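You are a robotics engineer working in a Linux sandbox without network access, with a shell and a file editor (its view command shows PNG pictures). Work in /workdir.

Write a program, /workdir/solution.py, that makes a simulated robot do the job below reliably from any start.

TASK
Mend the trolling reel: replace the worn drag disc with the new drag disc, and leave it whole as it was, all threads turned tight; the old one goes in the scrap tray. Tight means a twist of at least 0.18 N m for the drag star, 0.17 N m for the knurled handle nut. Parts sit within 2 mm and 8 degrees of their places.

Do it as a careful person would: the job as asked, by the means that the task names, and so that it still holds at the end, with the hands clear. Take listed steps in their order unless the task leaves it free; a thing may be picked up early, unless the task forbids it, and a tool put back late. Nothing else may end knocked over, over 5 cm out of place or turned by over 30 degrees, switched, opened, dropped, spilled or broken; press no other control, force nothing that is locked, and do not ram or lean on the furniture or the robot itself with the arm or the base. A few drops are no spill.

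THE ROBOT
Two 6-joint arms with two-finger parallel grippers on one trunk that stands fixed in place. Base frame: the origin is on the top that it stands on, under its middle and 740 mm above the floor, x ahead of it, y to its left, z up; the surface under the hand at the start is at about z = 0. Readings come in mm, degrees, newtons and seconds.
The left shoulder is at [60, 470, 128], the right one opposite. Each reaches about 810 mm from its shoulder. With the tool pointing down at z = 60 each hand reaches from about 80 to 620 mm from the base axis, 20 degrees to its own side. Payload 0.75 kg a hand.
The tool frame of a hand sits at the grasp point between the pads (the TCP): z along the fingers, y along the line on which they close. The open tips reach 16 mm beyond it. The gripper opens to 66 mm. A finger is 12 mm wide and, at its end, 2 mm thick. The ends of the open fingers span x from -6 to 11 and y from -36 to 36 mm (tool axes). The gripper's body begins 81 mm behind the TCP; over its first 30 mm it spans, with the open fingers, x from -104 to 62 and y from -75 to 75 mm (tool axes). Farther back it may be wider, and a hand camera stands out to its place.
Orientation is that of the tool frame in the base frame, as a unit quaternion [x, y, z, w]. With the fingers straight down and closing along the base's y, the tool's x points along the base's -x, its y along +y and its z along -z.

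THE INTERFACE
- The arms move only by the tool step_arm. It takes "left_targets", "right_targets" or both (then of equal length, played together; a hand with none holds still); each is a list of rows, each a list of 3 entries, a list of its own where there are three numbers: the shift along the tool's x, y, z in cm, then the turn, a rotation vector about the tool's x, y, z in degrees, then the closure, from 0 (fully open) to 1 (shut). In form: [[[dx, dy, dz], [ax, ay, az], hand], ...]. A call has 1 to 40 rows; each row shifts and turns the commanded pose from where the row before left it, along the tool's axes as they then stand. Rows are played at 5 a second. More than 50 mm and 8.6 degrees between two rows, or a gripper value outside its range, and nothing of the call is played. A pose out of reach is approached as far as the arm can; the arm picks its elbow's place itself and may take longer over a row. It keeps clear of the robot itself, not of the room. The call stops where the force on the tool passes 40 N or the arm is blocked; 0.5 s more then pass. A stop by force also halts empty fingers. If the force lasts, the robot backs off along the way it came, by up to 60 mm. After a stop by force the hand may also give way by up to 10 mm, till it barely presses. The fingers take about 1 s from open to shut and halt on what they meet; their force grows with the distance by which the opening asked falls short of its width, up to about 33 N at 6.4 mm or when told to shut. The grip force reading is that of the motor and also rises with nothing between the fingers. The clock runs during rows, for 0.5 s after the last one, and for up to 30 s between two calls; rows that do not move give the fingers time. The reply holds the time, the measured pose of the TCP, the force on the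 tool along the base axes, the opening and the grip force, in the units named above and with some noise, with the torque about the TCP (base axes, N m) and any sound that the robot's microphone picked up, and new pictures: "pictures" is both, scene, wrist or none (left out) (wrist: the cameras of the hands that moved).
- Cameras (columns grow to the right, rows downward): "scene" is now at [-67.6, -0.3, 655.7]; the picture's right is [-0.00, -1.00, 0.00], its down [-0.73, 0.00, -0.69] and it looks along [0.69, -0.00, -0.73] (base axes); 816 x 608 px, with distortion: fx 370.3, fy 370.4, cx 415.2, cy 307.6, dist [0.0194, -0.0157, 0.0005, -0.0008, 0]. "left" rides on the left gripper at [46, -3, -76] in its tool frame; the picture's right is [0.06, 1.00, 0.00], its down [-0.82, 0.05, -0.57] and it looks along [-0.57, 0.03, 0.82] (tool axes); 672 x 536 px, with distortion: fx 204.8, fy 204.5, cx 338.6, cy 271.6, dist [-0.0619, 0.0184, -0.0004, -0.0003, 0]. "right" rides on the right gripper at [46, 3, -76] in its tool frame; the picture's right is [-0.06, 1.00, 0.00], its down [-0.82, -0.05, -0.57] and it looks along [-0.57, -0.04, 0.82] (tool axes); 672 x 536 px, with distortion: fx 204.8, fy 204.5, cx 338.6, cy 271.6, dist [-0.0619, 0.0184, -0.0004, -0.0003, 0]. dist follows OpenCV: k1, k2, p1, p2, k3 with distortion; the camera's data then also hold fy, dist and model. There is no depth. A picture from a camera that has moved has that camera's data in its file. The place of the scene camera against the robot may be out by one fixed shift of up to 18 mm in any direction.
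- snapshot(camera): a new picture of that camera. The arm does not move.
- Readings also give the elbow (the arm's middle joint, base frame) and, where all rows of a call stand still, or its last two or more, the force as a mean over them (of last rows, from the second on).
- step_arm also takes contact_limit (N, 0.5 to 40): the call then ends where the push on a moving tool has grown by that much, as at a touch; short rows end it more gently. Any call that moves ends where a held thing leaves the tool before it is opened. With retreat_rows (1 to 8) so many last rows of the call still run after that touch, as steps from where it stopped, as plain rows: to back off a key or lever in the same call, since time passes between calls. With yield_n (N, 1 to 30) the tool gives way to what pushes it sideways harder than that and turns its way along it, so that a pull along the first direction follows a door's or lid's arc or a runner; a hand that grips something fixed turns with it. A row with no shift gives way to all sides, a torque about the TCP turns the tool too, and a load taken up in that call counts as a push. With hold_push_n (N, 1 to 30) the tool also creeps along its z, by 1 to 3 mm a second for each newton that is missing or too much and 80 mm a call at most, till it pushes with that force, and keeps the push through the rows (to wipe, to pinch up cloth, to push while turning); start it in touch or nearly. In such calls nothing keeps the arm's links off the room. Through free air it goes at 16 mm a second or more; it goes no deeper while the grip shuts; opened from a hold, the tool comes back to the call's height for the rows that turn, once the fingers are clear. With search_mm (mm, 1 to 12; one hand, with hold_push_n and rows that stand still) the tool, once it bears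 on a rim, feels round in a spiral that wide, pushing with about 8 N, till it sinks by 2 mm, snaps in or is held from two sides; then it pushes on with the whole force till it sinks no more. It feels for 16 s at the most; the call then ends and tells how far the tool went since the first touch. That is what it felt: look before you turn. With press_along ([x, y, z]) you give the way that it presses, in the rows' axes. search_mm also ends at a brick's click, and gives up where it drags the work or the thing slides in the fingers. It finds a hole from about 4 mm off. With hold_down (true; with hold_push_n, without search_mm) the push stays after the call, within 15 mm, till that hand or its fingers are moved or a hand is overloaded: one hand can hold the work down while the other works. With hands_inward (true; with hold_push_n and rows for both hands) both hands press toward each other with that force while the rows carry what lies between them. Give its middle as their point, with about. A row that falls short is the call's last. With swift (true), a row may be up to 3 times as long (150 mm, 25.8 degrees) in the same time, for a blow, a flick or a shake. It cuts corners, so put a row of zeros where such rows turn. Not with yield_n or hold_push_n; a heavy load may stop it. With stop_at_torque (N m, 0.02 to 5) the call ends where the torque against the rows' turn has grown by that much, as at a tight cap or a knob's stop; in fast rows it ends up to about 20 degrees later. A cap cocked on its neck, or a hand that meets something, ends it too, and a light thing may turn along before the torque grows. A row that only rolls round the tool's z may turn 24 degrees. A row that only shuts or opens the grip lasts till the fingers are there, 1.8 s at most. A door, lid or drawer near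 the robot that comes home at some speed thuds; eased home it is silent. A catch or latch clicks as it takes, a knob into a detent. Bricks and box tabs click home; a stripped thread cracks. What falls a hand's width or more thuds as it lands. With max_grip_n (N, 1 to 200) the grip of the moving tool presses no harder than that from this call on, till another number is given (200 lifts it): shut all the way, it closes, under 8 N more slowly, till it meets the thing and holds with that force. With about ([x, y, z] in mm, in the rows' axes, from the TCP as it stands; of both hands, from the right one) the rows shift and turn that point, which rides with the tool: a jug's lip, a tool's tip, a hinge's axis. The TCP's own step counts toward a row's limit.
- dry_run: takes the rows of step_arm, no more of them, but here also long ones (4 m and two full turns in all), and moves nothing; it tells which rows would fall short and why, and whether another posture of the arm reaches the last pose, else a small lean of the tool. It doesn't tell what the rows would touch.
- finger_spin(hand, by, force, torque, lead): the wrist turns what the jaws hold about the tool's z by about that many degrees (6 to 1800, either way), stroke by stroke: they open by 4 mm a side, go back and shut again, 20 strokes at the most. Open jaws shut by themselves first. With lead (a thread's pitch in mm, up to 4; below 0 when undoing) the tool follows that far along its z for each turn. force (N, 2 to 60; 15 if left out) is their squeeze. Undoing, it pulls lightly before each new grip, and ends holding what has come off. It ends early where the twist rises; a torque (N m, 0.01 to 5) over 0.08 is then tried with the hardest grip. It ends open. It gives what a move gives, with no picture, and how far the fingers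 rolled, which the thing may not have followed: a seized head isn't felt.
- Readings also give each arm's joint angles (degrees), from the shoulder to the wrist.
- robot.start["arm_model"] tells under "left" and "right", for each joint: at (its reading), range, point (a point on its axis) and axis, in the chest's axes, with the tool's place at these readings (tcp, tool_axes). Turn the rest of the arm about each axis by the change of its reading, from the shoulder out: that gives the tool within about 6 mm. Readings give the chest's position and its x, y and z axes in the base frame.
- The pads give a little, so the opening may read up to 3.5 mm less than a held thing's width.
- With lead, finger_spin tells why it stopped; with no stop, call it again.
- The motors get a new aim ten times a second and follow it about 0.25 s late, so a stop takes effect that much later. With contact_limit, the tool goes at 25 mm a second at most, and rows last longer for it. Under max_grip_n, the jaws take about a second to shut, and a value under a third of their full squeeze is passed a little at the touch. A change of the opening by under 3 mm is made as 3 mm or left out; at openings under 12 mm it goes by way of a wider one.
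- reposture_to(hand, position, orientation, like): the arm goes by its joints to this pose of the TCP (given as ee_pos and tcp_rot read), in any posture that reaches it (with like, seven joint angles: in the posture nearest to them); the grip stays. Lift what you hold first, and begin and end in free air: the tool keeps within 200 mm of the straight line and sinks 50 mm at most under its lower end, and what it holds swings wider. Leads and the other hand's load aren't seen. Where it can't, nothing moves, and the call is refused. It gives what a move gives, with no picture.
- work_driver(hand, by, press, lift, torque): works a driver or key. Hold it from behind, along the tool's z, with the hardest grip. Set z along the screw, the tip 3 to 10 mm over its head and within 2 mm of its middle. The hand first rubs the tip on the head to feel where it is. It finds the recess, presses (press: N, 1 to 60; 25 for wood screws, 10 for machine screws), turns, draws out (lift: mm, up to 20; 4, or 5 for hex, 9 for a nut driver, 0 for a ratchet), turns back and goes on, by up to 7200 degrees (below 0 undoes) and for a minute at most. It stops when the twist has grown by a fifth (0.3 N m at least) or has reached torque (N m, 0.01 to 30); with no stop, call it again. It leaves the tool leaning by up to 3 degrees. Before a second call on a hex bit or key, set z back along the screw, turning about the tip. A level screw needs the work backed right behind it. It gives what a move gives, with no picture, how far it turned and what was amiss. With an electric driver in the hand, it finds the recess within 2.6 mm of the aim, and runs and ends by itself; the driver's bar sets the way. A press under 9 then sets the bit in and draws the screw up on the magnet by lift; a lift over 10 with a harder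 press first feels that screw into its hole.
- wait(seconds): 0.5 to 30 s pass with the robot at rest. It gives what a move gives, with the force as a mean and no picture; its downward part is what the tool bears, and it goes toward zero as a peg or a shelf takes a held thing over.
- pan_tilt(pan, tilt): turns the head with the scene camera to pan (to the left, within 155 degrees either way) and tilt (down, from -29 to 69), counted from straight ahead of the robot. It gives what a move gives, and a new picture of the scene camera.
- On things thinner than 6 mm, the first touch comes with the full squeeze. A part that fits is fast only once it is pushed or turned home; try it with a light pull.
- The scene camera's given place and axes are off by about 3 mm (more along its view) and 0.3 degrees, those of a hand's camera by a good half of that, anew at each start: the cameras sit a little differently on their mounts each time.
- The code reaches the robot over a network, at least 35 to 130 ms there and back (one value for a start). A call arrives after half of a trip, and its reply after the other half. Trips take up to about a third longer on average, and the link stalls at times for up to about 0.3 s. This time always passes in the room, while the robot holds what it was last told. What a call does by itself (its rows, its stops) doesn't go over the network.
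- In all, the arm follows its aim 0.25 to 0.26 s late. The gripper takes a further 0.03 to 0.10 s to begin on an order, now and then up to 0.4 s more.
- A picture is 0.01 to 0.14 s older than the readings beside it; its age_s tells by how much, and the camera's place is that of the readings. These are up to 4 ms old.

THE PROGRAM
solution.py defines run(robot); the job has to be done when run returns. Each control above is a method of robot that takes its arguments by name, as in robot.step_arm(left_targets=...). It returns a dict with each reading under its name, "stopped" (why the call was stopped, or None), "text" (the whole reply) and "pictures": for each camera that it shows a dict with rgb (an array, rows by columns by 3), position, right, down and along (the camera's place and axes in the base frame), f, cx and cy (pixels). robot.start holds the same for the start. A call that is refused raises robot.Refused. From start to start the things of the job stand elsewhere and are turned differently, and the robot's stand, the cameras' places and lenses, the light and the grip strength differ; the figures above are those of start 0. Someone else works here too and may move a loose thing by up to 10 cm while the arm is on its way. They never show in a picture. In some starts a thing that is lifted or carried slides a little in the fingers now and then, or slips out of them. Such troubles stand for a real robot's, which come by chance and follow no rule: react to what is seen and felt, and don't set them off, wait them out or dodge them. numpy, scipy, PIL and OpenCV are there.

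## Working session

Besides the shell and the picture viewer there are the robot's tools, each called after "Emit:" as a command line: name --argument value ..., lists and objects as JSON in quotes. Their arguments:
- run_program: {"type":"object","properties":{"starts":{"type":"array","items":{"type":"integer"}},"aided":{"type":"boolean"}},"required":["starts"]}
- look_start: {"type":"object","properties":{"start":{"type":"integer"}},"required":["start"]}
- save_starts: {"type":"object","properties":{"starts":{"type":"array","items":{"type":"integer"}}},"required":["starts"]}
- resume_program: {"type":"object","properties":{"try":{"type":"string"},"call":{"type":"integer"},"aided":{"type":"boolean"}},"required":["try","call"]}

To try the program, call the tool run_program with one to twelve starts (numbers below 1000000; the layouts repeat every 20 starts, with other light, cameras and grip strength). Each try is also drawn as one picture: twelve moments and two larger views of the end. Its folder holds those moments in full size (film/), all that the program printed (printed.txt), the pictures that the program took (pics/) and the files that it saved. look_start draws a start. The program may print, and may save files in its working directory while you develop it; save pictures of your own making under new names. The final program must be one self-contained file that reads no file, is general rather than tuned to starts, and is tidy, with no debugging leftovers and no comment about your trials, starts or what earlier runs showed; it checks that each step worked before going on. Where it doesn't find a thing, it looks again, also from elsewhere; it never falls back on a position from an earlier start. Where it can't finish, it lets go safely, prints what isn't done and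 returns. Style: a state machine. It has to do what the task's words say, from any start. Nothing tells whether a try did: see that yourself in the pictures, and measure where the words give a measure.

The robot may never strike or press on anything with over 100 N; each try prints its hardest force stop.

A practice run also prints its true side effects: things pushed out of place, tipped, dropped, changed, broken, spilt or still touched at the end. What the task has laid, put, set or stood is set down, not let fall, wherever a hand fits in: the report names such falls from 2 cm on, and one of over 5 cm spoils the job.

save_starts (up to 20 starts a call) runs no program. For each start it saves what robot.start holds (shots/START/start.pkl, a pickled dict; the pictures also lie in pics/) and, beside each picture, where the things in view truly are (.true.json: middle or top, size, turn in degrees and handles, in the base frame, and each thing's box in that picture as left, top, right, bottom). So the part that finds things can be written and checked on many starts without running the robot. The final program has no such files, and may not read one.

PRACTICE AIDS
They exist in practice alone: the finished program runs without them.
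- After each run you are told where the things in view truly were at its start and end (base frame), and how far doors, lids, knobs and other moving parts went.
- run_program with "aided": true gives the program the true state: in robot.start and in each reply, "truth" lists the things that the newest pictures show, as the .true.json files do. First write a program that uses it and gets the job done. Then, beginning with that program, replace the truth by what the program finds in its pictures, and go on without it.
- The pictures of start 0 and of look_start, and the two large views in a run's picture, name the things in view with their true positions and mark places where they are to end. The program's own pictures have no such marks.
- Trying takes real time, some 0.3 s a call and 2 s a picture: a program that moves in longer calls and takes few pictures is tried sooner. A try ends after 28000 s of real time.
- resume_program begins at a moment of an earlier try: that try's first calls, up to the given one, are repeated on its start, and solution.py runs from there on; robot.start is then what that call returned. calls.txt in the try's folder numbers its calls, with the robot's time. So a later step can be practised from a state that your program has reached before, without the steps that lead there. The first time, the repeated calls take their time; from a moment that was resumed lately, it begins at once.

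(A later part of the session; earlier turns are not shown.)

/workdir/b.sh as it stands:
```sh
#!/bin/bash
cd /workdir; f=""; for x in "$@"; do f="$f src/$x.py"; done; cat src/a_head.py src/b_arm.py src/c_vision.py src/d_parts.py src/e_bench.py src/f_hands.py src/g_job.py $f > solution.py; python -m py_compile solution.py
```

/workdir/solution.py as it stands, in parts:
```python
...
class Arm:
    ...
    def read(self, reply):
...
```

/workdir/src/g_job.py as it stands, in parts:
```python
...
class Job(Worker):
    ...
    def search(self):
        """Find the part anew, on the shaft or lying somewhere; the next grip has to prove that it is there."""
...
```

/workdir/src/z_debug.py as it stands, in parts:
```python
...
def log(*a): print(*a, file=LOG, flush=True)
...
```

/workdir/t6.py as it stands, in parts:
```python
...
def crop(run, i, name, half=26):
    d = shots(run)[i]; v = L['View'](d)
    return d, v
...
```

```bash
cd /workdir; cat src/c_vision.py
```

```text
# ---------------------------------------------------------------- pictures


class View:
    """A picture, balanced on the grey of the bench, with its camera."""

    def __init__(self, picture):
        self.rgb = picture["rgb"]
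        self.p = np.array(picture["position"], float)
        self.rot = square_up(np.array([picture["right"], picture["down"], picture["along"]], float).T)
        self.matrix = np.array([[picture["f"], 0, picture["cx"]],
                                [0, picture.get("fy", picture["f"]), picture["cy"]], [0, 0, 1.0]])
        self.dist = np.array(picture.get("dist", np.zeros(5)), float)
        image = self.rgb.astype(np.float32)
        rows = slice(0, 220, 4) if self.matrix[0, 0] < 260 else slice(image.shape[0] // 3, None, 4)
        pixels = image[rows, ::4].reshape(-1, 3)
        plain = (np.ptp(pixels, axis=1) < 0.3 * pixels.max(1)) & (pixels.sum(1) > 200)
        self.image = image / np.median(pixels[plain] if plain.sum() > 50 else pixels + 1, axis=0)
        self.free = np.zeros(image.shape[:2], np.float32)
        self.free[3:-3, 3:-3] = 1

    def project(self, points, pose=None):
        p, rot = pose or (self.p, self.rot)
        local = (np.asarray(points, float) - p) @ rot
        depth = np.maximum(local[..., 2], 1e-3)
        x, y = local[..., 0] / depth, local[..., 1] / depth
        r2 = np.minimum(x * x + y * y, 8.0)
        k1, k2, p1, p2, k3 = self.dist
        radial = 1 + r2 * (k1 + r2 * (k2 + r2 * k3))
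        u = x * radial + 2 * p1 * x * y + p2 * (r2 + 2 * x * x)
        v = y * radial + p1 * (r2 + 2 * y * y) + 2 * p2 * x * y
        return np.stack([u, v], -1) * self.matrix[[0, 1], [0, 1]] + self.matrix[:2, 2]

    def rays(self, pixels):
        flat = cv2.undistortPointsIter(np.asarray(pixels, float).reshape(-1, 1, 2), self.matrix, self.dist,
                                       None, None, (cv2.TERM_CRITERIA_COUNT, 25, 0)).reshape(-1, 2)
        return np.c_[flat, np.ones(len(flat))] @ self.rot.T

    def sample(self, pixels, image=None):
        pixels = np.asarray(pixels, np.float32)
        return cv2.remap(self.image if image is None else image, pixels[..., 0], pixels[..., 1], cv2.INTER_LINEAR)

    def shows(self, pixels):
        """Which pixels lie in the picture and are not hidden by the gripper."""
        return self.sample(pixels[None], self.free)[0] > 0.99 if len(pixels) else np.zeros(0, bool)

    def hide(self, points):
        hull = cv2.convexHull(np.clip(self.project(points), -2000, 2000).astype(np.int32))
        cv2.fillConvexPoly(self.free, hull, 0)
        cv2.polylines(self.free, [hull], True, 0, 6)

    def is_bare(self, points):
        """Whether the bench is plain at the points, as far as they are in sight."""
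        pixels = self.project(points)
        shown = self.shows(pixels)
        soft = cv2.GaussianBlur(self.image, (0, 0), 1.0)
        level = np.log(soft.mean(-1) + 0.05)
        slope = np.hypot(cv2.Sobel(level, -1, 1, 0), cv2.Sobel(level, -1, 0, 1)) / 8
        odd = (slope > 0.045) | (np.ptp(soft, axis=-1) > 0.2 * soft.mean(-1)) | (soft.max(-1) < 0.33)
        return (self.sample(pixels[None], odd.astype(np.float32))[0][shown] > 0.5).sum() < 4


def colours(c):
    r, g, b = c[..., 0], c[..., 1], c[..., 2]
    total, span = r + g + b + 1e-3, c.max(-1) - c.min(-1)
    return {"red": (r > 0.52 * total) & (g - b < 0.22 * (r - b)) & (r - g > 0.1),
            "wood": (r - b > 0.18 * total) & (g - b > 0.25 * (r - b)) & (g - b < 0.58 * (r - b)) & (total > 0.45),
            "gold": (r - b > 0.25 * total) & (g - b > 0.5 * (r - b)) & (g < r) & (total > 0.45),
            "grey": (span < 0.07 * total) & (total > 1.2),
            "dark": (total < 1.0) & (span < 0.09)}


def ring(radius, z, middle=(0.0, 0.0), n=48):
    a = np.arange(n) * 2 * np.pi / n
    return np.c_[middle[0] + radius * np.cos(a), middle[1] + radius * np.sin(a), np.full(n, float(z))]


def lathe(profile, middle=(0.0, 0.0), n=48):
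    return np.vstack([ring(radius, z, middle, n) for radius, z in profile])


def block(xs, ys, zs):
    return np.array([[x, y, z] for x in xs for y in ys for z in zs], float)


def silhouette(view, points, pose=None, gap=2.5):
    """The outline of a convex body, as points on the body and the outline's direction at each."""
    p, rot = pose or (view.p, view.rot)
    local = (points - p) @ rot
    if local[:, 2].min() < 8:
        return np.zeros((0, 6))
    flat = (local[:, :2] / local[:, 2:] * view.matrix[0, 0]).astype(np.float32)
    first = cv2.convexHull(flat, returnPoints=False).ravel()
    second = np.roll(first, -1)
    spans = np.linalg.norm(flat[first] - flat[second], axis=1)
    counts = np.clip(np.round(spans / gap), 1, 80).astype(int)
    which = np.repeat(np.arange(len(first)), counts)
    f = np.concatenate([(np.arange(k) + 0.5) / k for k in counts])
    keep = (spans[which] < 12) | (np.minimum(f, 1 - f) * spans[which] > 2.5)
    a, b = points[first[which[keep]]], points[second[which[keep]]]
    return np.hstack([a + (b - a) * f[keep, None], (b - a) / np.linalg.norm(b - a, axis=1)[:, None]])


def outline(view, points, pose=None, gap=2.5):
    return traced_edges(view, silhouette(view, points, pose, gap), pose)


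EDGE_MIX = {"wood": np.array([1.0, 0.0, -1.0]), "red": np.array([0.26, -0.63, 0.37])}


def colour_edges(view, pixels, normals, kind, reach):
    """Along each normal, where a colour ends: offsets in pixels, and which of them were found."""
    steps = np.arange(-reach - 3, reach + 3.01, 0.5)
    profile = view.sample(pixels[:, None] + normals[:, None] * steps[None, :, None])
    seen = colours(profile)
    inside = seen[kind].astype(int)
    outside = (seen["grey"] if kind == "wood" else ~seen[kind] & ~seen["dark"]).astype(int)
    m = len(steps) - 12
    votes = sum(inside[:, i:i + m] + outside[:, i + 9:i + 9 + m] for i in range(4))
    level = profile @ EDGE_MIX[kind]
    if kind == "red":
        level = level / (profile.sum(-1) + 0.3)
    score = np.where(votes >= 7, level[:, 4:4 + m] - level[:, 8:8 + m], -1)
    best, each = score.argmax(1), np.arange(len(pixels))
    window = level[each[:, None], best[:, None] + np.arange(13)]
    high, low = window[:, 1:3].mean(1), window[:, 10:12].mean(1)
    filled = ((window[:, 3:10] - low[:, None]) / np.maximum(high - low, 1e-3)[:, None]).sum(1)
    return steps[best + 6] + (filled - 3.5) / 2, (score[each, best] > 0) & (high - low > 0.02)


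def sharpest_edges(view, pixels, normals, reach, rising=False):
    """Along each normal, where the picture changes most: offsets in pixels, and how much it changes there."""
    steps = np.arange(-reach - 1.25, reach + 1.3, 0.5)
    across = pixels[:, None] + normals[:, None] * steps[None, :, None]
    along = normals[:, None, ::-1] * [1, -1]
    profile = sum(view.sample(across + k * along) for k in (-1, 0, 1)) / 3
    profile = np.sqrt(np.minimum(profile, 1.6) + 0.05)
    change = profile[:, 3:] - profile[:, :-3]
    change = np.maximum(change.mean(-1), 0) if rising else np.sqrt((change ** 2).mean(-1))
    middles = steps[1:-2] + 0.25
    peaks = (change[:, 1:-1] >= change[:, :-2]) & (change[:, 1:-1] >= change[:, 2:])
    best = (peaks * np.sqrt(change[:, 1:-1]) * np.exp(-0.5 * (middles[1:-1] / reach) ** 2)).argmax(1)
    each = np.arange(len(pixels))
    before, at, after = (change[each, best + k] for k in range(3))
    between = np.clip((after - before) / np.maximum(4 * (2 * at - before - after), 1e-6), -0.25, 0.25)
    return middles[best + 1] + between, at * peaks[each, best]


def trace(corners, gap, closed=True, margin=0.0):
    """Points along a chain of corners, and the direction of the chain at each."""
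    corners = np.asarray(corners, float)
    points, directions = [], []
    for a, b in zip(corners, np.roll(corners, -1, 0) if closed else corners[1:]):
        span = length(b - a)
        n = max(1, round((span - 2 * margin) / gap))
        points += [a + (b - a) * (margin + (span - 2 * margin) * (i + 0.5) / n) / span for i in range(n)]
        directions += [(b - a) / span] * n
    return np.hstack([points, directions])


def traced_edges(view, chain, pose=None):
    pixels = view.project(chain[:, :3], pose)
    along = view.project(chain[:, :3] + 0.05 * chain[:, 3:], pose) - pixels
    return chain[:, :3], pixels, np.c_[along[:, 1], -along[:, 0]] / (np.linalg.norm(along, axis=1)[:, None] + 1e-12)


def robust_fit(residual, spread, scale, x=None, rounds=5):
    """Gauss-Newton with a Cauchy loss and a pull to zero; gives the values, their information and the residuals."""
    x = np.zeros(len(spread)) if x is None else x.copy()
    errors = residual(x)
    slope = np.array([(residual(x + step) - errors) / 0.01 for step in np.eye(len(x)) * 0.01]).T
    for _ in range(rounds):
        weighted = slope.T / (1 + (errors / scale) ** 2)
        information = weighted @ slope
        prior = (0.5 / np.asarray(spread, float)) ** 2
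        x -= np.linalg.solve(information + np.diag(prior), weighted @ errors + prior * x)
        errors = residual(x)
    return x, information, errors


# ---------------------------------------------------------------- the fingers, as their camera sees them

FINGER = np.array([[15.9, 4.8, -12.3], [8.1, 0.0, TIP], [-1.95, 0.0, TIP], [-5.5, 0.0, -4.1]])


def finger_corners(width, side):
    return (FINGER + [0, width / 2, 0]) * [1, side, 1]


def hide_fingers(view, mount, width):
    """Marks the part of a hand camera's picture that the gripper takes up."""
    rows, columns = view.free.shape
    mask = np.zeros((rows, columns), np.uint8)
    for side in (-1, 1):
        c, a, b, d = view.project(finger_corners(width, side), mount)
        shoulder = a + (c - a) * (254 - a[1]) / (c[1] - a[1])
        heel = b + (d - b) * 12 - [side * 25, 0]
        border = columns * (side > 0)
        cv2.fillPoly(mask, [np.round([shoulder, a, b, heel, (border, heel[1]), (border, 250)]).astype(np.int32)], 1)
    mask[480:] = 1
    view.free[cv2.dilate(mask, np.ones((7, 7), np.uint8)) > 0] = 0


def camera_shift(view, mount, width):
    """How far the camera sits from its nominal mount, by the outline of the open fingers; or None."""
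    chain = np.vstack([trace(finger_corners(width, side)[::-side], 0.8, False, 1.5) for side in (-1, 1)])
    shift = np.zeros(3)
    for reach in (12, 6, 3, 2):
        points, pixels, normals = traced_edges(view, chain, (mount[0] + shift, mount[1]))
        offsets, change = sharpest_edges(view, pixels, normals, reach, rising=True)
        edges = pixels + normals * offsets[:, None]
        good = (change > 0.03) & (view.sample((edges - 2.5 * normals)[None])[0].max(1) < 0.65)
        if good.mean() < 0.6:
            return None

        def residual(x):
            return ((view.project(points, (mount[0] + x, mount[1])) - edges) * normals).sum(1)[good]

        shift, _, errors = robust_fit(residual, [3, 3, 3], reach / 4, shift)
    return shift if np.median(abs(errors)) < 0.3 else None


# ---------------------------------------------------------------- the reel's fixed body

CAGE = np.array([19.6, 0.0])
BOARD = block((-48.3, 121.0), (-70.3, 70.3), (0.0, 9.7))
SIDE_PLATE = lathe([(50.0, 88.0), (52.1, 84.3)], CAGE, 72)
PLATE_FOOT = ring(52.1, 75.3, CAGE, 72)
SHAFT_TOP = 160.0


def wall_angle(points, camera):
    """How steeply the camera looks at the side plate's wall at these points; at a glancing angle it looks grey."""
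    outward, sight = points[:, :2] - CAGE, camera - points
    sine = (outward * sight[:, :2]).sum(1) / np.linalg.norm(outward, axis=1) / np.linalg.norm(sight, axis=1)
    return np.degrees(np.arcsin(sine))


class Reel:
    """The reel's place: its shaft stands on `foot`, its board runs along `yaw`."""

    def __init__(self, foot, yaw):
        self.foot, self.yaw = np.array([foot[0], foot[1], 0.0]), yaw
        self.rot = about_z(yaw)

    @classmethod
    def find(cls, view):
        """The reel as a picture from afar shows it, by its red side plate and its wooden board; or None."""
        seen = {k: v.astype(np.float32) for k, v in colours(view.image).items()}
        grid = np.stack([*np.meshgrid(np.arange(60, 560, 2.0), np.arange(-500, 500, 2.0)), np.full((500, 250), 86.0)], -1)
        radii = 2 * np.hypot(*np.mgrid[-36:37, -36:37])
        stamp = (radii < 52).astype(np.float32) - ((radii > 58) & (radii < 70))
        red = cv2.filter2D(view.sample(view.project(grid), seen["red"]), -1, stamp / (stamp > 0).sum())
        _, share, _, (column, row) = cv2.minMaxLoc(red)
        if share < 0.3:
            return None
        top = block(np.arange(-58, 132, 4.0), np.arange(-80, 81, 4.0), (10.0,))
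        inside = (abs(top[:, 0] - 36.4) < 84.7) & (abs(top[:, 1]) < 70.3)
        wood = seen["wood"] - seen["grey"]

        def score(reel):
            on_board = view.sample(view.project(reel.place(top))[None], wood)[0] @ np.where(inside, 1.0, -1.0)
            return on_board + 40 * view.sample(view.project(reel.place(ring(6.0, 165.0)))[None], seen["gold"]).mean()

        def placed(x):
            return cls(grid[row, column, :2] + x[:2] - about_z(x[2])[:2, :2] @ CAGE, wrap(x[2]))

        best = max((np.array([0.0, 0.0, yaw]) for yaw in range(0, 360, 5)), key=lambda x: score(placed(x)))
        for step in (2.0, 2.0, 2.0, 1.0, 1.0):
            best = max((best + x for x in block(*[(0, -step, step)] * 3)), key=lambda x: score(placed(x)))
        return placed(best)

    def place(self, points):
        return np.asarray(points, float) @ self.rot.T + self.foot

    def axis(self, z):
        return self.foot + z * UP

    def bodies(self, camera):
        red_wall = PLATE_FOOT[wall_angle(PLATE_FOOT, (camera - self.foot) @ self.rot) > 18]
        return {"red": self.place(np.vstack([SIDE_PLATE, red_wall])), "wood": self.place(BOARD)}

    def rough_pose(self, view, reach=45):
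        """The camera's pose, turned so that board and side plate fall on their colours."""
        seen = {k: v * view.free for k, v in colours(cv2.blur(view.image, (3, 3))).items()}
        masks = np.zeros((2,) + view.image.shape[:2], np.float32)
        for mask, body in zip(masks, self.bodies(view.p).values()):
            pixels = outline(view, body)[1]
            if len(pixels) > 2:
                cv2.fillPoly(mask, [np.clip(pixels, -2000, 2000).astype(np.int32)], 1)
        masks[1][masks[0] > 0] = 0
        gains = (seen["red"] - 0.5 * seen["grey"] - seen["wood"], seen["wood"] - seen["grey"])
        score = sum(cv2.matchTemplate(np.pad(g, reach), m, cv2.TM_CCORR) for g, m in zip(gains, masks))
        middle = view.project(self.place(SIDE_PLATE.mean(0)))
        found, expected = view.rays([middle + cv2.minMaxLoc(score)[3] - reach, middle])
        swing = np.cross(found, expected) / length(found) / length(expected)
        return view.p, turn(np.degrees(swing)) @ view.rot

    def fit(self, view, pivot, rough=False):
        """The camera's true pose, its covariance (shift of `pivot`, turn) and how it depends on colour spill; or None."""
        pose = self.rough_pose(view) if rough else (view.p, view.rot)
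        for reach in (8, 6, 4, 2, 2) if rough else (4, 2, 2):
            found = []
            for kind, body in self.bodies(pose[0]).items():
                points, pixels, normals = outline(view, body, pose)
                if len(points) == 0:
                    return None
                offsets, good = colour_edges(view, pixels, normals, kind, reach)
                good &= view.shows(pixels + normals * offsets[:, None])
                local = (points - self.foot) @ self.rot
                if kind == "wood":
                    good &= local[:, 0] < 75
                else:
                    good &= abs(wall_angle(local, (pose[0] - self.foot) @ self.rot) - 18) > 6
                if good.sum() < 25:
                    return None
                edges = pixels + normals * offsets[:, None]
                found.append(np.c_[points, edges, normals, np.full(len(good), len(found))][good])
            found = np.vstack(found)

            def shifted(x, p=pose[0], rot=pose[1]):
                return pivot + x[:3] + turn(x[3:6]) @ (p - pivot), turn(x[3:6]) @ rot

            def residual(x):
                spill = x[6 + found[:, 7].astype(int)]
                return ((view.project(found[:, :3], shifted(x)) - found[:, 3:5]) * found[:, 5:7]).sum(1) + spill

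            x, information, errors = robust_fit(residual, [10, 10, 10, 5, 5, 5, 1e-4, 1e-4], reach / 5)
            pose = shifted(x)
        if np.median(abs(errors)) > 0.4:
            return None
        covariance = np.linalg.inv(information[:6, :6] + 1e-4 * np.eye(6))
        return *pose, covariance + np.diag([0.1, 0.1, 0.15, 0.04, 0.04, 0.04]) ** 2, -covariance @ information[:6, 6:]
```

```bash
cd /workdir; ./b.sh; cmp solution.py keep/solution_e29.py && echo same; wc solution.py; grep -n "open(\|pickle\|truth\|print(\|time\.\|import \|TODO\|debug" solution.py; python -m pyflakes solution.py 2>&1 | head; python - <<'EOF'
import ast, re, collections
s = open('/workdir/solution.py').read()
t = ast.parse(s)
names = [n.name for n in ast.walk(t) if isinstance(n, (ast.FunctionDef, ast.ClassDef))]
names += [x.id for n in t.body if isinstance(n, ast.Assign) for tg in n.targets for x in ast.walk(tg) if isinstance(x, ast.Name)]
print([n for n in set(names) if len(re.findall(r'\b%s\b' % n, s)) < 2])
EOF
```

```text
same
  2150  13206 105876 solution.py
7:import itertools
9:import cv2
10:import numpy as np
11:from scipy.spatial.transform import Rotation
1223:    """What the states are made of; one arm works at a time."""
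2126:        print("The new drag disc is fitted, the threads are tight and the worn disc lies in the scrap tray.")
2140:        print("Stopped, because %s. Not done: %s." % (self.reason, "; ".join(undone) or "the last check"))
python3.13: No module named pyflakes
[]
```

Emit:
run_program --starts '[390,391,392,393,394,395,396,397,398,399,400,401]'

```text
start 390: the program ran to its end; ended at 1026 s after 732 calls; force stops 0; side effects: none; picture: runs/066_start390/film.png
truly, at the start (base frame, mm): new drag disc middle [325.0, -32.0, 19.0], turned -87.0 degrees; drag spring stack middle [300.0, 150.0, 118.0], turned -90.0 degrees; crank handle middle [300.0, 150.0, 160.0], turned -90.0 degrees; gear cover middle [300.0, 150.0, 99.0], turned -90.0 degrees; drag star middle [300.0, 150.0, 138.0], turned -90.0 degrees; knurled handle nut middle [300.0, 150.0, 160.0], turned -90.0 degrees; scrap tray top [305.0, -153.0, 4.0], turned -109.0 degrees; white stand middle [325.0, -32.0, 8.0], turned -87.0 degrees; leaflet middle [657.0, 202.0, 133.0], turned -74.0 degrees
truly, at the end (base frame, mm): drag spring stack middle [300.0, 150.0, 118.0], turned -88.0 degrees; crank handle middle [300.0, 150.0, 160.0], turned -90.0 degrees; gear cover middle [300.0, 150.0, 99.0], turned -90.0 degrees; drag star middle [300.0, 150.0, 138.0], turned -21.0 degrees; knurled handle nut middle [300.0, 150.0, 160.0], turned -30.0 degrees; worn drag disc middle [309.0, -153.0, 7.0], turned -71.0 degrees; scrap tray top [305.0, -154.0, 4.0], turned -109.0 degrees; scrap tray middle [305.0, -154.0, 11.0], turned -109.0 degrees
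The new drag disc is fitted, the threads are tight and the worn disc lies in the scrap tray.

start 391: the program ran to its end; ended at 1041 s after 744 calls; force stops 0; side effects: none; picture: runs/066_start391/film.png
truly, at the start (base frame, mm): new drag disc middle [187.0, -70.0, 19.0], turned -57.0 degrees; drag spring stack middle [250.0, 100.0, 118.0], turned -90.0 degrees; crank handle middle [250.0, 100.0, 160.0], turned -90.0 degrees; gear cover middle [250.0, 100.0, 99.0], turned -90.0 degrees; drag star middle [250.0, 100.0, 138.0], turned -90.0 degrees; knurled handle nut middle [250.0, 100.0, 160.0], turned -90.0 degrees; scrap tray top [334.0, -64.0, 4.0], turned -72.0 degrees; leaflet middle [562.0, 67.0, 133.0], turned -102.0 degrees; scrap tray middle [334.0, -64.0, 11.0], turned -72.0 degrees; white stand middle [187.0, -70.0, 8.0], turned -57.0 degrees
truly, at the end (base frame, mm): drag spring stack middle [250.0, 100.0, 118.0], turned -91.0 degrees; crank handle middle [250.0, 100.0, 160.0], turned -90.0 degrees; gear cover middle [250.0, 100.0, 99.0], turned -90.0 degrees; drag star middle [250.0, 100.0, 138.0], turned -26.0 degrees; knurled handle nut middle [250.0, 100.0, 160.0], turned -36.0 degrees; worn drag disc middle [337.0, -60.0, 7.0], turned -112.0 degrees; scrap tray top [334.0, -64.0, 4.0], turned -72.0 degrees; reel grease tub middle [670.0, -420.0, 23.0], turned -90.0 degrees
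The new drag disc is fitted, the threads are tight and the worn disc lies in the scrap tray.

start 392: the program ran to its end; ended at 999 s after 712 calls; force stops 0; side effects: none; picture: runs/066_start392/film.png
truly, at the start (base frame, mm): new drag disc middle [229.0, -9.0, 19.0], turned -113.0 degrees; drag spring stack middle [300.0, 150.0, 118.0], turned -90.0 degrees; crank handle middle [300.0, 150.0, 160.0], turned -90.0 degrees; gear cover middle [300.0, 150.0, 99.0], turned -90.0 degrees; drag star middle [300.0, 150.0, 138.0], turned -90.0 degrees; knurled handle nut middle [300.0, 150.0, 160.0], turned -90.0 degrees; scrap tray top [383.0, -155.0, 4.0], turned -74.0 degrees; white stand middle [229.0, -9.0, 8.0], turned -113.0 degrees; leaflet middle [640.0, 124.0, 133.0], turned -100.0 degrees
truly, at the end (base frame, mm): drag spring stack middle [300.0, 150.0, 118.0], turned -90.0 degrees; crank handle middle [300.0, 150.0, 160.0], turned -90.0 degrees; gear cover middle [300.0, 150.0, 99.0], turned -98.0 degrees; drag star middle [300.0, 150.0, 138.0], turned -16.0 degrees; knurled handle nut middle [300.0, 150.0, 160.0], turned -45.0 degrees; worn drag disc middle [384.0, -156.0, 7.0], turned -110.0 degrees; scrap tray top [382.0, -156.0, 4.0], turned -75.0 degrees; scrap tray middle [382.0, -156.0, 11.0], turned -75.0 degrees
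The new drag disc is fitted, the threads are tight and the worn disc lies in the scrap tray.

start 393: the program ran to its end; ended at 1033 s after 743 calls; force stops 0; side effects: none; picture: runs/066_start393/film.png
truly, at the start (base frame, mm): new drag disc middle [312.0, -38.0, 19.0], turned -116.0 degrees; drag spring stack middle [300.0, 150.0, 118.0], turned -90.0 degrees; crank handle middle [300.0, 150.0, 160.0], turned -90.0 degrees; gear cover middle [300.0, 150.0, 99.0], turned -90.0 degrees; drag star middle [300.0, 150.0, 138.0], turned -90.0 degrees; knurled handle nut middle [300.0, 150.0, 160.0], turned -90.0 degrees; scrap tray top [354.0, -161.0, 4.0], turned -114.0 degrees; white stand middle [312.0, -38.0, 8.0], turned -116.0 degrees; leaflet middle [622.0, 260.0, 133.0], turned -108.0 degrees; scrap tray middle [354.0, -161.0, 11.0], turned -114.0 degrees
truly, at the end (base frame, mm): drag spring stack middle [300.0, 150.0, 118.0], turned -91.0 degrees; crank handle middle [300.0, 150.0, 160.0], turned -90.0 degrees; gear cover middle [300.0, 150.0, 99.0], turned -90.0 degrees; drag star middle [300.0, 150.0, 138.0], turned -23.0 degrees; knurled handle nut middle [300.0, 150.0, 160.0], turned -151.0 degrees; worn drag disc middle [356.0, -161.0, 7.0], turned -70.0 degrees; scrap tray top [354.0, -161.0, 4.0], turned -114.0 degrees; leaflet middle [622.0, 260.0, 133.0], turned -108.0 degrees; scrap tray middle [354.0, -161.0, 11.0], turned -114.0 degrees
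The new drag disc is fitted, the threads are tight and the worn disc lies in the scrap tray.

start 394: the program ran to its end; ended at 1131 s after 767 calls; force stops 0; side effects: none; picture: runs/066_start394/film.png
truly, at the start (base frame, mm): new drag disc middle [254.0, -93.0, 19.0], turned -99.0 degrees; drag spring stack middle [300.0, 100.0, 118.0], turned -90.0 degrees; crank handle middle [300.0, 100.0, 160.0], turned -90.0 degrees; gear cover middle [300.0, 100.0, 99.0], turned -90.0 degrees; drag star middle [300.0, 100.0, 138.0], turned -90.0 degrees; knurled handle nut middle [300.0, 100.0, 160.0], turned -90.0 degrees; scrap tray top [392.0, -78.0, 4.0], turned -82.0 degrees; leaflet middle [618.0, 112.0, 133.0], turned -89.0 degrees; scrap tray middle [392.0, -78.0, 11.0], turned -82.0 degrees; white stand middle [254.0, -93.0, 8.0], turned -99.0 degrees
truly, at the end (base frame, mm): drag spring stack middle [300.0, 100.0, 118.0], turned -90.0 degrees; crank handle middle [300.0, 100.0, 160.0], turned -91.0 degrees; gear cover middle [300.0, 100.0, 99.0], turned -90.0 degrees; drag star middle [300.0, 100.0, 138.0], turned -19.0 degrees; knurled handle nut middle [300.0, 100.0, 160.0], turned -35.0 degrees; worn drag disc middle [393.0, -75.0, 7.0], turned -130.0 degrees; scrap tray top [392.0, -78.0, 4.0], turned -82.0 degrees; white stand middle [254.0, -93.0, 8.0], turned -99.0 degrees
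The new drag disc is fitted, the threads are tight and the worn disc lies in the scrap tray.

start 395: the program ran to its end; ended at 1096 s after 771 calls; force stops 0; side effects: none; picture: runs/066_start395/film.png
truly, at the start (base frame, mm): new drag disc middle [277.0, 30.0, 19.0], turned -72.0 degrees; drag spring stack middle [300.0, 150.0, 118.0], turned -90.0 degrees; crank handle middle [300.0, 150.0, 160.0], turned -90.0 degrees; gear cover middle [300.0, 150.0, 99.0], turned -90.0 degrees; drag star middle [300.0, 150.0, 138.0], turned -90.0 degrees; knurled handle nut middle [300.0, 150.0, 160.0], turned -90.0 degrees; scrap tray top [406.0, -125.0, 4.0], turned -115.0 degrees; white stand middle [277.0, 30.0, 8.0], turned -72.0 degrees; leaflet middle [586.0, 225.0, 133.0], turned -73.0 degrees
truly, at the end (base frame, mm): drag spring stack middle [300.0, 150.0, 118.0], turned -90.0 degrees; crank handle middle [300.0, 150.0, 160.0], turned -90.0 degrees; gear cover middle [300.0, 150.0, 99.0], turned -90.0 degrees; drag star middle [300.0, 150.0, 138.0], turned -15.0 degrees; knurled handle nut middle [300.0, 150.0, 160.0], turned -57.0 degrees; worn drag disc middle [406.0, -126.0, 7.0], turned -70.0 degrees; scrap tray top [406.0, -125.0, 4.0], turned -115.0 degrees; leaflet middle [586.0, 225.0, 133.0], turned -73.0 degrees; scrap tray middle [406.0, -125.0, 11.0], turned -115.0 degrees
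The new drag disc is fitted, the threads are tight and the worn disc lies in the scrap tray.

start 396: the program ran to its end; ended at 1249 s after 858 calls; force stops 0; side effects: none; picture: runs/066_start396/film.png
truly, at the start (base frame, mm): new drag disc middle [335.0, -20.0, 19.0], turned -120.0 degrees; drag spring stack middle [250.0, 150.0, 118.0], turned -90.0 degrees; crank handle middle [250.0, 150.0, 160.0], turned -90.0 degrees; gear cover middle [250.0, 150.0, 99.0], turned -90.0 degrees; drag star middle [250.0, 150.0, 138.0], turned -90.0 degrees; knurled handle nut middle [250.0, 150.0, 160.0], turned -90.0 degrees; scrap tray top [331.0, -164.0, 4.0], turned -94.0 degrees; leaflet middle [558.0, 119.0, 133.0], turned -85.0 degrees; white stand middle [335.0, -20.0, 8.0], turned -120.0 degrees; scrap tray middle [331.0, -164.0, 11.0], turned -94.0 degrees
truly, at the end (base frame, mm): drag spring stack middle [250.0, 150.0, 118.0], turned -90.0 degrees; crank handle middle [250.0, 150.0, 160.0], turned -90.0 degrees; gear cover middle [250.0, 150.0, 99.0], turned -89.0 degrees; drag star middle [250.0, 150.0, 138.0], turned -20.0 degrees; knurled handle nut middle [250.0, 150.0, 160.0], turned 54.0 degrees; worn drag disc middle [334.0, -164.0, 7.0], turned -90.0 degrees; scrap tray top [332.0, -164.0, 4.0], turned -94.0 degrees; scrap tray middle [332.0, -164.0, 11.0], turned -94.0 degrees; reel grease tub middle [670.0, -370.0, 23.0], turned -90.0 degrees
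The new drag disc is fitted, the threads are tight and the worn disc lies in the scrap tray.

start 397: the program ran to its end; ended at 1091 s after 760 calls; force stops 0; side effects: none; picture: runs/066_start397/film.png
truly, at the start (base frame, mm): new drag disc middle [231.0, -84.0, 19.0], turned -57.0 degrees; drag spring stack middle [250.0, 100.0, 118.0], turned -90.0 degrees; crank handle middle [250.0, 100.0, 160.0], turned -90.0 degrees; gear cover middle [250.0, 100.0, 99.0], turned -90.0 degrees; drag star middle [250.0, 100.0, 138.0], turned -90.0 degrees; knurled handle nut middle [250.0, 100.0, 160.0], turned -90.0 degrees; scrap tray top [348.0, -133.0, 4.0], turned -76.0 degrees; leaflet middle [588.0, 163.0, 133.0], turned -91.0 degrees; white stand middle [231.0, -84.0, 8.0], turned -57.0 degrees
truly, at the end (base frame, mm): drag spring stack middle [250.0, 100.0, 118.0], turned -90.0 degrees; crank handle middle [250.0, 100.0, 160.0], turned -91.0 degrees; gear cover middle [250.0, 100.0, 99.0], turned -90.0 degrees; drag star middle [250.0, 100.0, 138.0], turned -28.0 degrees; knurled handle nut middle [250.0, 100.0, 160.0], turned -34.0 degrees; worn drag disc middle [350.0, -134.0, 7.0], turned -30.0 degrees; scrap tray top [348.0, -133.0, 4.0], turned -76.0 degrees; scrap tray middle [348.0, -133.0, 11.0], turned -76.0 degrees; leaflet middle [588.0, 163.0, 133.0], turned -91.0 degrees; reel grease tub middle [670.0, -420.0, 23.0], turned -90.0 degrees
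The new drag disc is fitted, the threads are tight and the worn disc lies in the scrap tray.

start 398: the program ran to its end; ended at 1016 s after 733 calls; force stops 0; side effects: none; picture: runs/066_start398/film.png
truly, at the start (base frame, mm): new drag disc middle [278.0, -32.0, 19.0], turned -102.0 degrees; drag spring stack middle [300.0, 100.0, 118.0], turned -90.0 degrees; crank handle middle [300.0, 100.0, 160.0], turned -90.0 degrees; gear cover middle [300.0, 100.0, 99.0], turned -90.0 degrees; drag star middle [300.0, 100.0, 138.0], turned -90.0 degrees; knurled handle nut middle [300.0, 100.0, 160.0], turned -90.0 degrees; scrap tray top [388.0, -68.0, 4.0], turned 97.0 degrees; white stand middle [278.0, -32.0, 8.0], turned -102.0 degrees; leaflet middle [635.0, 95.0, 133.0], turned -110.0 degrees; scrap tray middle [388.0, -68.0, 11.0], turned 97.0 degrees
truly, at the end (base frame, mm): drag spring stack middle [300.0, 100.0, 118.0], turned -90.0 degrees; crank handle middle [300.0, 100.0, 160.0], turned -91.0 degrees; gear cover middle [300.0, 100.0, 99.0], turned -90.0 degrees; drag star middle [300.0, 100.0, 138.0], turned -23.0 degrees; knurled handle nut middle [300.0, 100.0, 160.0], turned -36.0 degrees; worn drag disc middle [389.0, -65.0, 7.0], turned -91.0 degrees; scrap tray top [388.0, -68.0, 4.0], turned 97.0 degrees
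The new drag disc is fitted, the threads are tight and the worn disc lies in the scrap tray.

start 399: the program ran to its end; ended at 1101 s after 794 calls; force stops 0; side effects: none; picture: runs/066_start399/film.png
truly, at the start (base frame, mm): new drag disc middle [244.0, -148.0, 19.0], turned -88.0 degrees; drag spring stack middle [300.0, 50.0, 118.0], turned -90.0 degrees; crank handle middle [300.0, 50.0, 160.0], turned -90.0 degrees; gear cover middle [300.0, 50.0, 99.0], turned -90.0 degrees; drag star middle [300.0, 50.0, 138.0], turned -90.0 degrees; knurled handle nut middle [300.0, 50.0, 160.0], turned -90.0 degrees; scrap tray top [324.0, -261.0, 4.0], turned -114.0 degrees; white stand middle [244.0, -148.0, 8.0], turned -88.0 degrees; scrap tray middle [324.0, -261.0, 11.0], turned -114.0 degrees; leaflet middle [615.0, -48.0, 133.0], turned -87.0 degrees
truly, at the end (base frame, mm): drag spring stack middle [300.0, 50.0, 118.0], turned -91.0 degrees; crank handle middle [300.0, 50.0, 160.0], turned -90.0 degrees; gear cover middle [300.0, 50.0, 99.0], turned -98.0 degrees; drag star middle [300.0, 50.0, 138.0], turned -22.0 degrees; knurled handle nut middle [300.0, 50.0, 160.0], turned 5.0 degrees; worn drag disc middle [327.0, -259.0, 7.0], turned -69.0 degrees; scrap tray top [324.0, -261.0, 4.0], turned -114.0 degrees; scrap tray middle [324.0, -261.0, 11.0], turned -114.0 degrees; white stand middle [244.0, -148.0, 8.0], turned -88.0 degrees
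The new drag disc is fitted, the threads are tight and the worn disc lies in the scrap tray.

start 400: the program ran to its end; ended at 1017 s after 729 calls; force stops 0; side effects: none; picture: runs/066_start400/film.png
truly, at the start (base frame, mm): new drag disc middle [262.0, 64.0, 19.0], turned -88.0 degrees; drag spring stack middle [300.0, 200.0, 118.0], turned -90.0 degrees; crank handle middle [300.0, 200.0, 160.0], turned -90.0 degrees; gear cover middle [300.0, 200.0, 99.0], turned -90.0 degrees; drag star middle [300.0, 200.0, 138.0], turned -90.0 degrees; knurled handle nut middle [300.0, 200.0, 160.0], turned -90.0 degrees; scrap tray top [372.0, -72.0, 4.0], turned -106.0 degrees; white stand middle [262.0, 64.0, 8.0], turned -88.0 degrees; leaflet middle [613.0, 183.0, 133.0], turned -98.0 degrees
truly, at the end (base frame, mm): drag spring stack middle [300.0, 200.0, 118.0], turned -90.0 degrees; crank handle middle [300.0, 200.0, 160.0], turned -90.0 degrees; gear cover middle [300.0, 200.0, 99.0], turned -89.0 degrees; drag star middle [300.0, 200.0, 138.0], turned -10.0 degrees; knurled handle nut middle [300.0, 200.0, 160.0], turned -34.0 degrees; worn drag disc middle [371.0, -74.0, 7.0], turned -110.0 degrees; scrap tray top [371.0, -75.0, 4.0], turned -106.0 degrees; leaflet middle [613.0, 183.0, 133.0], turned -98.0 degrees
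The new drag disc is fitted, the threads are tight and the worn disc lies in the scrap tray.

start 401: the program ran to its end; ended at 1105 s after 800 calls; force stops 0; side effects: none; picture: runs/066_start401/film.png
truly, at the start (base frame, mm): new drag disc middle [205.0, -83.0, 19.0], turned -85.0 degrees; drag spring stack middle [250.0, 50.0, 118.0], turned -90.0 degrees; crank handle middle [250.0, 50.0, 160.0], turned -90.0 degrees; gear cover middle [250.0, 50.0, 99.0], turned -90.0 degrees; drag star middle [250.0, 50.0, 138.0], turned -90.0 degrees; knurled handle nut middle [250.0, 50.0, 160.0], turned -90.0 degrees; scrap tray top [196.0, -238.0, 4.0], turned -97.0 degrees; white stand middle [205.0, -83.0, 8.0], turned -85.0 degrees; scrap tray middle [196.0, -238.0, 11.0], turned -97.0 degrees; leaflet middle [593.0, 63.0, 133.0], turned -107.0 degrees
truly, at the end (base frame, mm): drag spring stack middle [250.0, 50.0, 118.0], turned -119.0 degrees; crank handle middle [250.0, 50.0, 160.0], turned -90.0 degrees; gear cover middle [250.0, 50.0, 99.0], turned -90.0 degrees; drag star middle [250.0, 50.0, 138.0], turned -29.0 degrees; knurled handle nut middle [250.0, 50.0, 160.0], turned -35.0 degrees; worn drag disc middle [199.0, -236.0, 7.0], turned -71.0 degrees; scrap tray top [197.0, -238.0, 4.0], turned -97.0 degrees; scrap tray middle [197.0, -238.0, 11.0], turned -97.0 degrees; reel grease tub middle [670.0, -470.0, 23.0], turned -90.0 degrees
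The new drag disc is fitted, the threads are tight and the worn disc lies in the scrap tray.
```

```bash
cd /workdir; ls runs/066_start390 runs/066_start390/film; head -3 runs/066_start390/calls.txt; grep -n "tighten" src/z_debug.py | cut -c1-220; grep -h -i "twist\|tight" runs/065_start386/log.txt | cut -c1-200 | head
```

```text
runs/066_start390:
calls.txt
film
film.png
pics
printed.txt
solution.py

runs/066_start390/film:
00_0s.png
01_32s.png
02_79s.png
03_121s.png
04_171s.png
05_267s.png
06_365s.png
07_567s.png
08_664s.png
09_777s.png
10_959s.png
11_1026s.png
1 1.4 s pan_tilt
2 4.9 s step_arm
3 7.1 s step_arm
```

```bash
cd /workdir; cat src/z_debug.py | cut -c1-200 | sed -n 28,105p; awk '/^== screw/{f=1} /^== withdraw/{f=0} f' runs/065_start386/log.txt | cut -c1-170 | tail -22
```

```text
    return '' if t is None else 'true [%g %g %g] yaw %g tilt %g' % (*(np.array(t['centre'][:2]) + SHIFT), t['foot_top_z'][0], t['yaw'], t['tilt'])
SHIFT = np.zeros(2)
def st(a):
    p, R = a.pose()
    return 'p %s lean %s yaw %.1f w %.1f f %s tw %.2f%s' % (p, a.attitude()[1:], a.yaw(), a.width, a.force, a.twist, ' STOP' if a.reply['stopped'] else '')
def hook(cls, name, after):
    f = getattr(cls, name)
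    def g(self, *a, **k):
        r = f(self, *a, **k); after(self, r, *a, **k); return r
    setattr(cls, name, g)
def shot(job, v, *a, **k):
    a = job.arm
    SHOTS.append(dict(tag='%d %s %s' % (job.robot.n, STATE, job.part.name.split()[0] if job.part else ''), rgb=v.rgb, position=v.p, right=v.rot[:, 0], down=v.rot[:, 1], along=v.rot[:, 2], f=v.matrix[0
hook(Worker, 'look', shot)
def fitlog(reel, r, view, p, rough=False):
    if r is not None:
        dR = r[1] @ view.rot.T; e = r[0] + dR @ (p - view.p) - p
        log('    reel #%d at' % len(SHOTS), p - reel.foot, 'innov', e, angles(dR), 'sd %.1f' % np.sqrt(np.trace(r[2][:3, :3])))
hook(Reel, 'fit', fitlog)
SCORES = []
hook(Part, 'candidates', lambda s, r, *a, **k: SCORES.__setitem__(slice(None), ['%.2f' % c[0] for c in r[:4]] + ['|']))
hook(Part, 'fit', lambda s, r, *a, **k: SCORES.append('%.2f' % r[2].mean()))
hook(Part, 'locate', lambda s, r, view, middle, rot, radius, *a, **k: log('    locate #%d' % (len(SHOTS) - 1), s.name, 'r', radius, *(('at', r[0], 'off', r[0] - middle, 'rot', angles(r[1])) if r else 
def pose_text(m, p, rot): return 'none' if p is None else '%.2f %s tilt %.0f yaw %.0f' % (m, p, tilt(rot), heading(rot))
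hook(Job, 'likenesses', lambda s, r, view, spot, radius, spread=LEVEL, tilts=None: log('    likeliest #%d' % (len(SHOTS) - 1), spot, radius, 'leaning' if tilts else 'askew' * (spread is ASKEW), pose_t
hook(Job, 'search_shaft', lambda s, r: log('    on shaft #%d' % (len(SHOTS) - 1), r and r[0], *SCORES, truth(s.part)))
hook(Job, 'search_bench', lambda s, r: log('  FOUND', r and pose_text(0, *r), truth(s.part)))
hook(Job, 'find_tray', lambda s, r, v: log('    tray', r, s.bench.lying[TRAY][0], truth(TRAY)))
hook(Worker, 'best_place', lambda s, r, *a: log('  place', *r))
hook(Worker, 'inspect_load', lambda s, r, *a: log('    hold', s.arm.hold[0], angles(DOWN @ s.arm.hold[1])))
hook(Worker, 'close_on', lambda s, r, part, p, rot, *a: log('  close', r, WIDTH, 'err', s.arm.pose()[0] - part.grip_point(p, rot, s.arm.aim), st(s.arm)))
hook(Worker, 'bear_down', lambda s, r, p, *a, **k: log('  bear above %.1f' % r, 'err', s.arm.pose()[0] - p, st(s.arm)))
hook(Arm, 'set_opening', lambda s, r, w, **k: w == 0 and WIDTH.__setitem__(0, s.width)); WIDTH = [0]
hook(Worker, 'comes_away', lambda s, r: log('  pull', r, st(s.arm)))
hook(Arm, 'roll', lambda s, r, deg, *a, **k: s.load and log('  roll %.0f' % deg, st(s), 'idle %.2f' % np.mean(s.idle_twists or [0])))
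hook(Arm, 'settle', lambda s, r, p, *a, **k: length(s.position() - p) > 2 and log('    UNSETTLED', s.position() - p, st(s)))
hook(Arm, 'step', lambda s, r, *a, **k: length(s.force) > 28 and STATE != 'press_home' and log('    FORCE', s.robot.n, st(s)))
def flat(o, seen):
    if isinstance(o, Proxy): return ('__robot',)
    if isinstance(o, Part): return ('__part', o.name)
    if type(o).__module__ == Arm.__module__ and not isinstance(o, type):
        if id(o) in seen: return ('__ref', id(o))
        seen.add(id(o)); return ('__obj', type(o).__name__, id(o), {k: flat(v, seen) for k, v in o.__dict__.items() if k != 'reply'})
    if isinstance(o, dict): return ('__dict', type(o).__name__, [(flat(k, seen), flat(v, seen)) for k, v in o.items()])
    if isinstance(o, (list, tuple, set)): return ('__seq', type(o).__name__, [flat(v, seen) for v in o])
    return o
def unflat(o, robot, made):
    if not isinstance(o, tuple): return o
    u = lambda v: unflat(v, robot, made)
    if o[0] == '__robot': return robot
    if o[0] == '__part': return PARTS[o[1]]
    if o[0] == '__ref': return made[o[1]]
    if o[0] == '__obj':
        x = made[o[2]] = globals()[o[1]].__new__(globals()[o[1]]); x.__dict__.update({k: u(v) for k, v in o[3].items()}); return x
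    if o[0] == '__dict':
        import collections
        return (collections.Counter if o[1] == 'Counter' else dict)({u(k): u(v) for k, v in o[2]})
    return dict(list=list, tuple=tuple, set=set)[o[1]](u(v) for v in o[2])
STATE = ''; JOB = None
class Halt(BaseException): pass
def state_hook(name):
    f = getattr(Job, name)
    def g(self):
        global STATE
        STATE = name
        if name not in ('decide', 'route'):
            log('== %s %s [%s] call %d t %.0f' % (name, self.part.name if self.part else '', self.arm.side if self.arm else '', self.robot.n, self.robot.t))
            os.makedirs('ck', exist_ok=True); pickle.dump((name, flat(self, set())), open('ck/%d.pkl' % self.robot.n, 'wb'))
            if self.bench and 'knurled handle nut' in START: SHIFT[:] = self.bench.reel.foot[:2] - START['knurled handle nut']['centre'][:2]
            if CFG['stop'] and CFG['stop'](self, name): raise Halt
        try:
            if CFG.get('before'): CFG['before'](self, name)
            return f(self)
        except (Trouble, self.robot.Refused) as e:
            log('  RAISED', repr(e), st(self.arm) if self.arm else ''); raise
    setattr(Job, name, g)
def run(robot):
    global JOB, START
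  roll -2 p [284.6 151.8 151.7] lean [0.1 0.2] yaw -100.9 w 55.9 f [-1.1 -0.4  0.3] tw -0.33 idle 0.06
  roll -2 p [284.6 151.8 151.6] lean [0.1 0.2] yaw -103.4 w 55.9 f [-1.2 -0.9  0.1] tw -0.38 idle 0.06
  roll -2 p [284.5 151.8 151.5] lean [0.1 0.3] yaw -105.6 w 55.9 f [ 2.3 -4.8  2.4] tw -0.43 idle 0.06
== screw handle nut [left] call 814 t 1122
  roll -320 p [283.8 156.2 176.5] lean [-0.1  0.5] yaw -213.5 w 23.9 f [ 0.5 -0.6 12.1] tw -0.10 idle 0.06
  pull False p [283.8 156.1 176.4] lean [-0.1 -0.4] yaw -213.5 w 23.9 f [ 4.6 -5.9  2.5] tw 0.10
  close True [23.9] err [ 0.7  0.3 -0. ] p [284.4 158.2 176.9] lean [-0.1  0. ] yaw 105.0 w 23.9 f [-1.1  2.7 -0.6] tw -0.08
  roll -320 p [282.7 156.6 176. ] lean [-0.4 -0.2] yaw -213.9 w 23.9 f [ 3.4 -3.1  3.2] tw -0.13 idle 0.06
  close True [23.6] err [ 0.9 -0.3  0.1] p [284.6 157.6 176.1] lean [-0.1 -0. ] yaw 105.0 w 23.6 f [ 3.8 -3.2 -0.9] tw 0.06
  roll -320 p [283.2 156.3 175.7] lean [-0.4 -0.2] yaw -212.9 w 23.6 f [ 5.2 -5.  -0.5] tw -0.11 idle 0.06
  close True [23.6] err [ 0.7  0.6 -1.7] p [284.4 158.5 173.4] lean [ 0.  -0.2] yaw 105.0 w 23.6 f [ 0.2 -1.4  4.3] tw -0.10
  roll -320 p [282.3 156.8 172.3] lean [-0.4 -0.4] yaw -213.8 w 23.6 f [ 1.5 -2.6  7.7] tw -0.09 idle 0.06
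  close True [23.6] err [0.8 0.1 0.2] p [284.5 158.  174.5] lean [-0.3  0.2] yaw 104.9 w 23.6 f [ 7.3 -8.3  1. ] tw 0.06
  roll -319 p [282.9 156.5 173.8] lean [-0.1  0.1] yaw -213.7 w 23.6 f [ 6.6 -7.4  1. ] tw -0.09 idle 0.06
  close True [23.8] err [ 1.2 -0.8 -0.3] p [284.8 157.1 173. ] lean [-0.2  0.4] yaw 104.9 w 23.8 f [ 4.1 -3.6  2.4] tw 0.10
  roll -319 p [283.5 156.1 172.2] lean [-0.3  0.1] yaw -213.3 w 23.6 f [ 7.  -7.2  3.4] tw -0.11 idle 0.06
  close True [23.9] err [ 0.6  1.  -0.3] p [284.2 158.9 172.2] lean [-0.1 -0. ] yaw 105.1 w 23.9 f [ 4.1 -3.3 -0.5] tw 0.07
  roll -177 p [286.4 151.4 172. ] lean [ 0.3 -0.9] yaw -70.6 w 23.9 f [-0.6  1.8 -1. ] tw -0.08 idle 0.06
    TEXT 864 ['stopped in row 15 (left hand): the torque grew by the amount asked; the commanded pose is now the measured one']
  roll -144 p [280.4 155.  171.7] lean [-0.1  0.1] yaw -180.2 w 23.6 f [-3.1  4.7 -0.5] tw 0.39 STOP idle 0.06
  roll -2 p [280.5 154.9 171.7] lean [-0.1  0.2] yaw -180.6 w 23.6 f [ 1.9 -3.7  1.6] tw -0.34 idle 0.06
  roll -2 p [280.5 155.1 171.7] lean [-0.1  0.1] yaw -183.0 w 23.6 f [-0.9 -0.8  0.1] tw -0.42 idle 0.06
```

```bash
cd /workdir; python - <<'EOF'
import glob, re, numpy as np
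from PIL import Image, ImageDraw
res = {'drag': [], 'handle': []}
for d in sorted(glob.glob('runs/06[45]_start*')):
    part, last = None, None
    for line in open(d + '/log.txt'):
        if line.startswith('== '):
            if part and last and line.startswith('== withdraw'): res[part].append(last)
            part, last = (line.split()[2] if line.startswith('== screw') else None), None
        m = re.search(r'roll -2 .* tw (\S+) idle (\S+)', line)
        if m and part: last = -float(m[1]) - float(m[2])
for k, v in res.items(): print(k, len(v), 'net twist min %.2f median %.2f max %.2f' % (min(v), np.median(v), max(v)))
tiles = []
for d in sorted(glob.glob('runs/066_start*')):
    im = Image.open(sorted(glob.glob(d + '/film/11_*.png'))[0]).convert('RGB')
    w, h = im.size
    t = im.crop((int(w*.22), int(h*.25), int(w*.80), int(h*.75))).resize((400, 257), Image.LANCZOS)
    ImageDraw.Draw(t).text((4, 4), d[-3:], fill='yellow'); tiles.append(t)
m = Image.new('RGB', (1600, 771))
for i, t in enumerate(tiles): m.paste(t, (400 * (i % 4), 257 * (i // 4)))
m.save('v/ends066.png')
EOF
```

```text
drag 24 net twist min 0.30 median 0.35 max 0.47
handle 24 net twist min 0.31 median 0.36 max 0.46
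```

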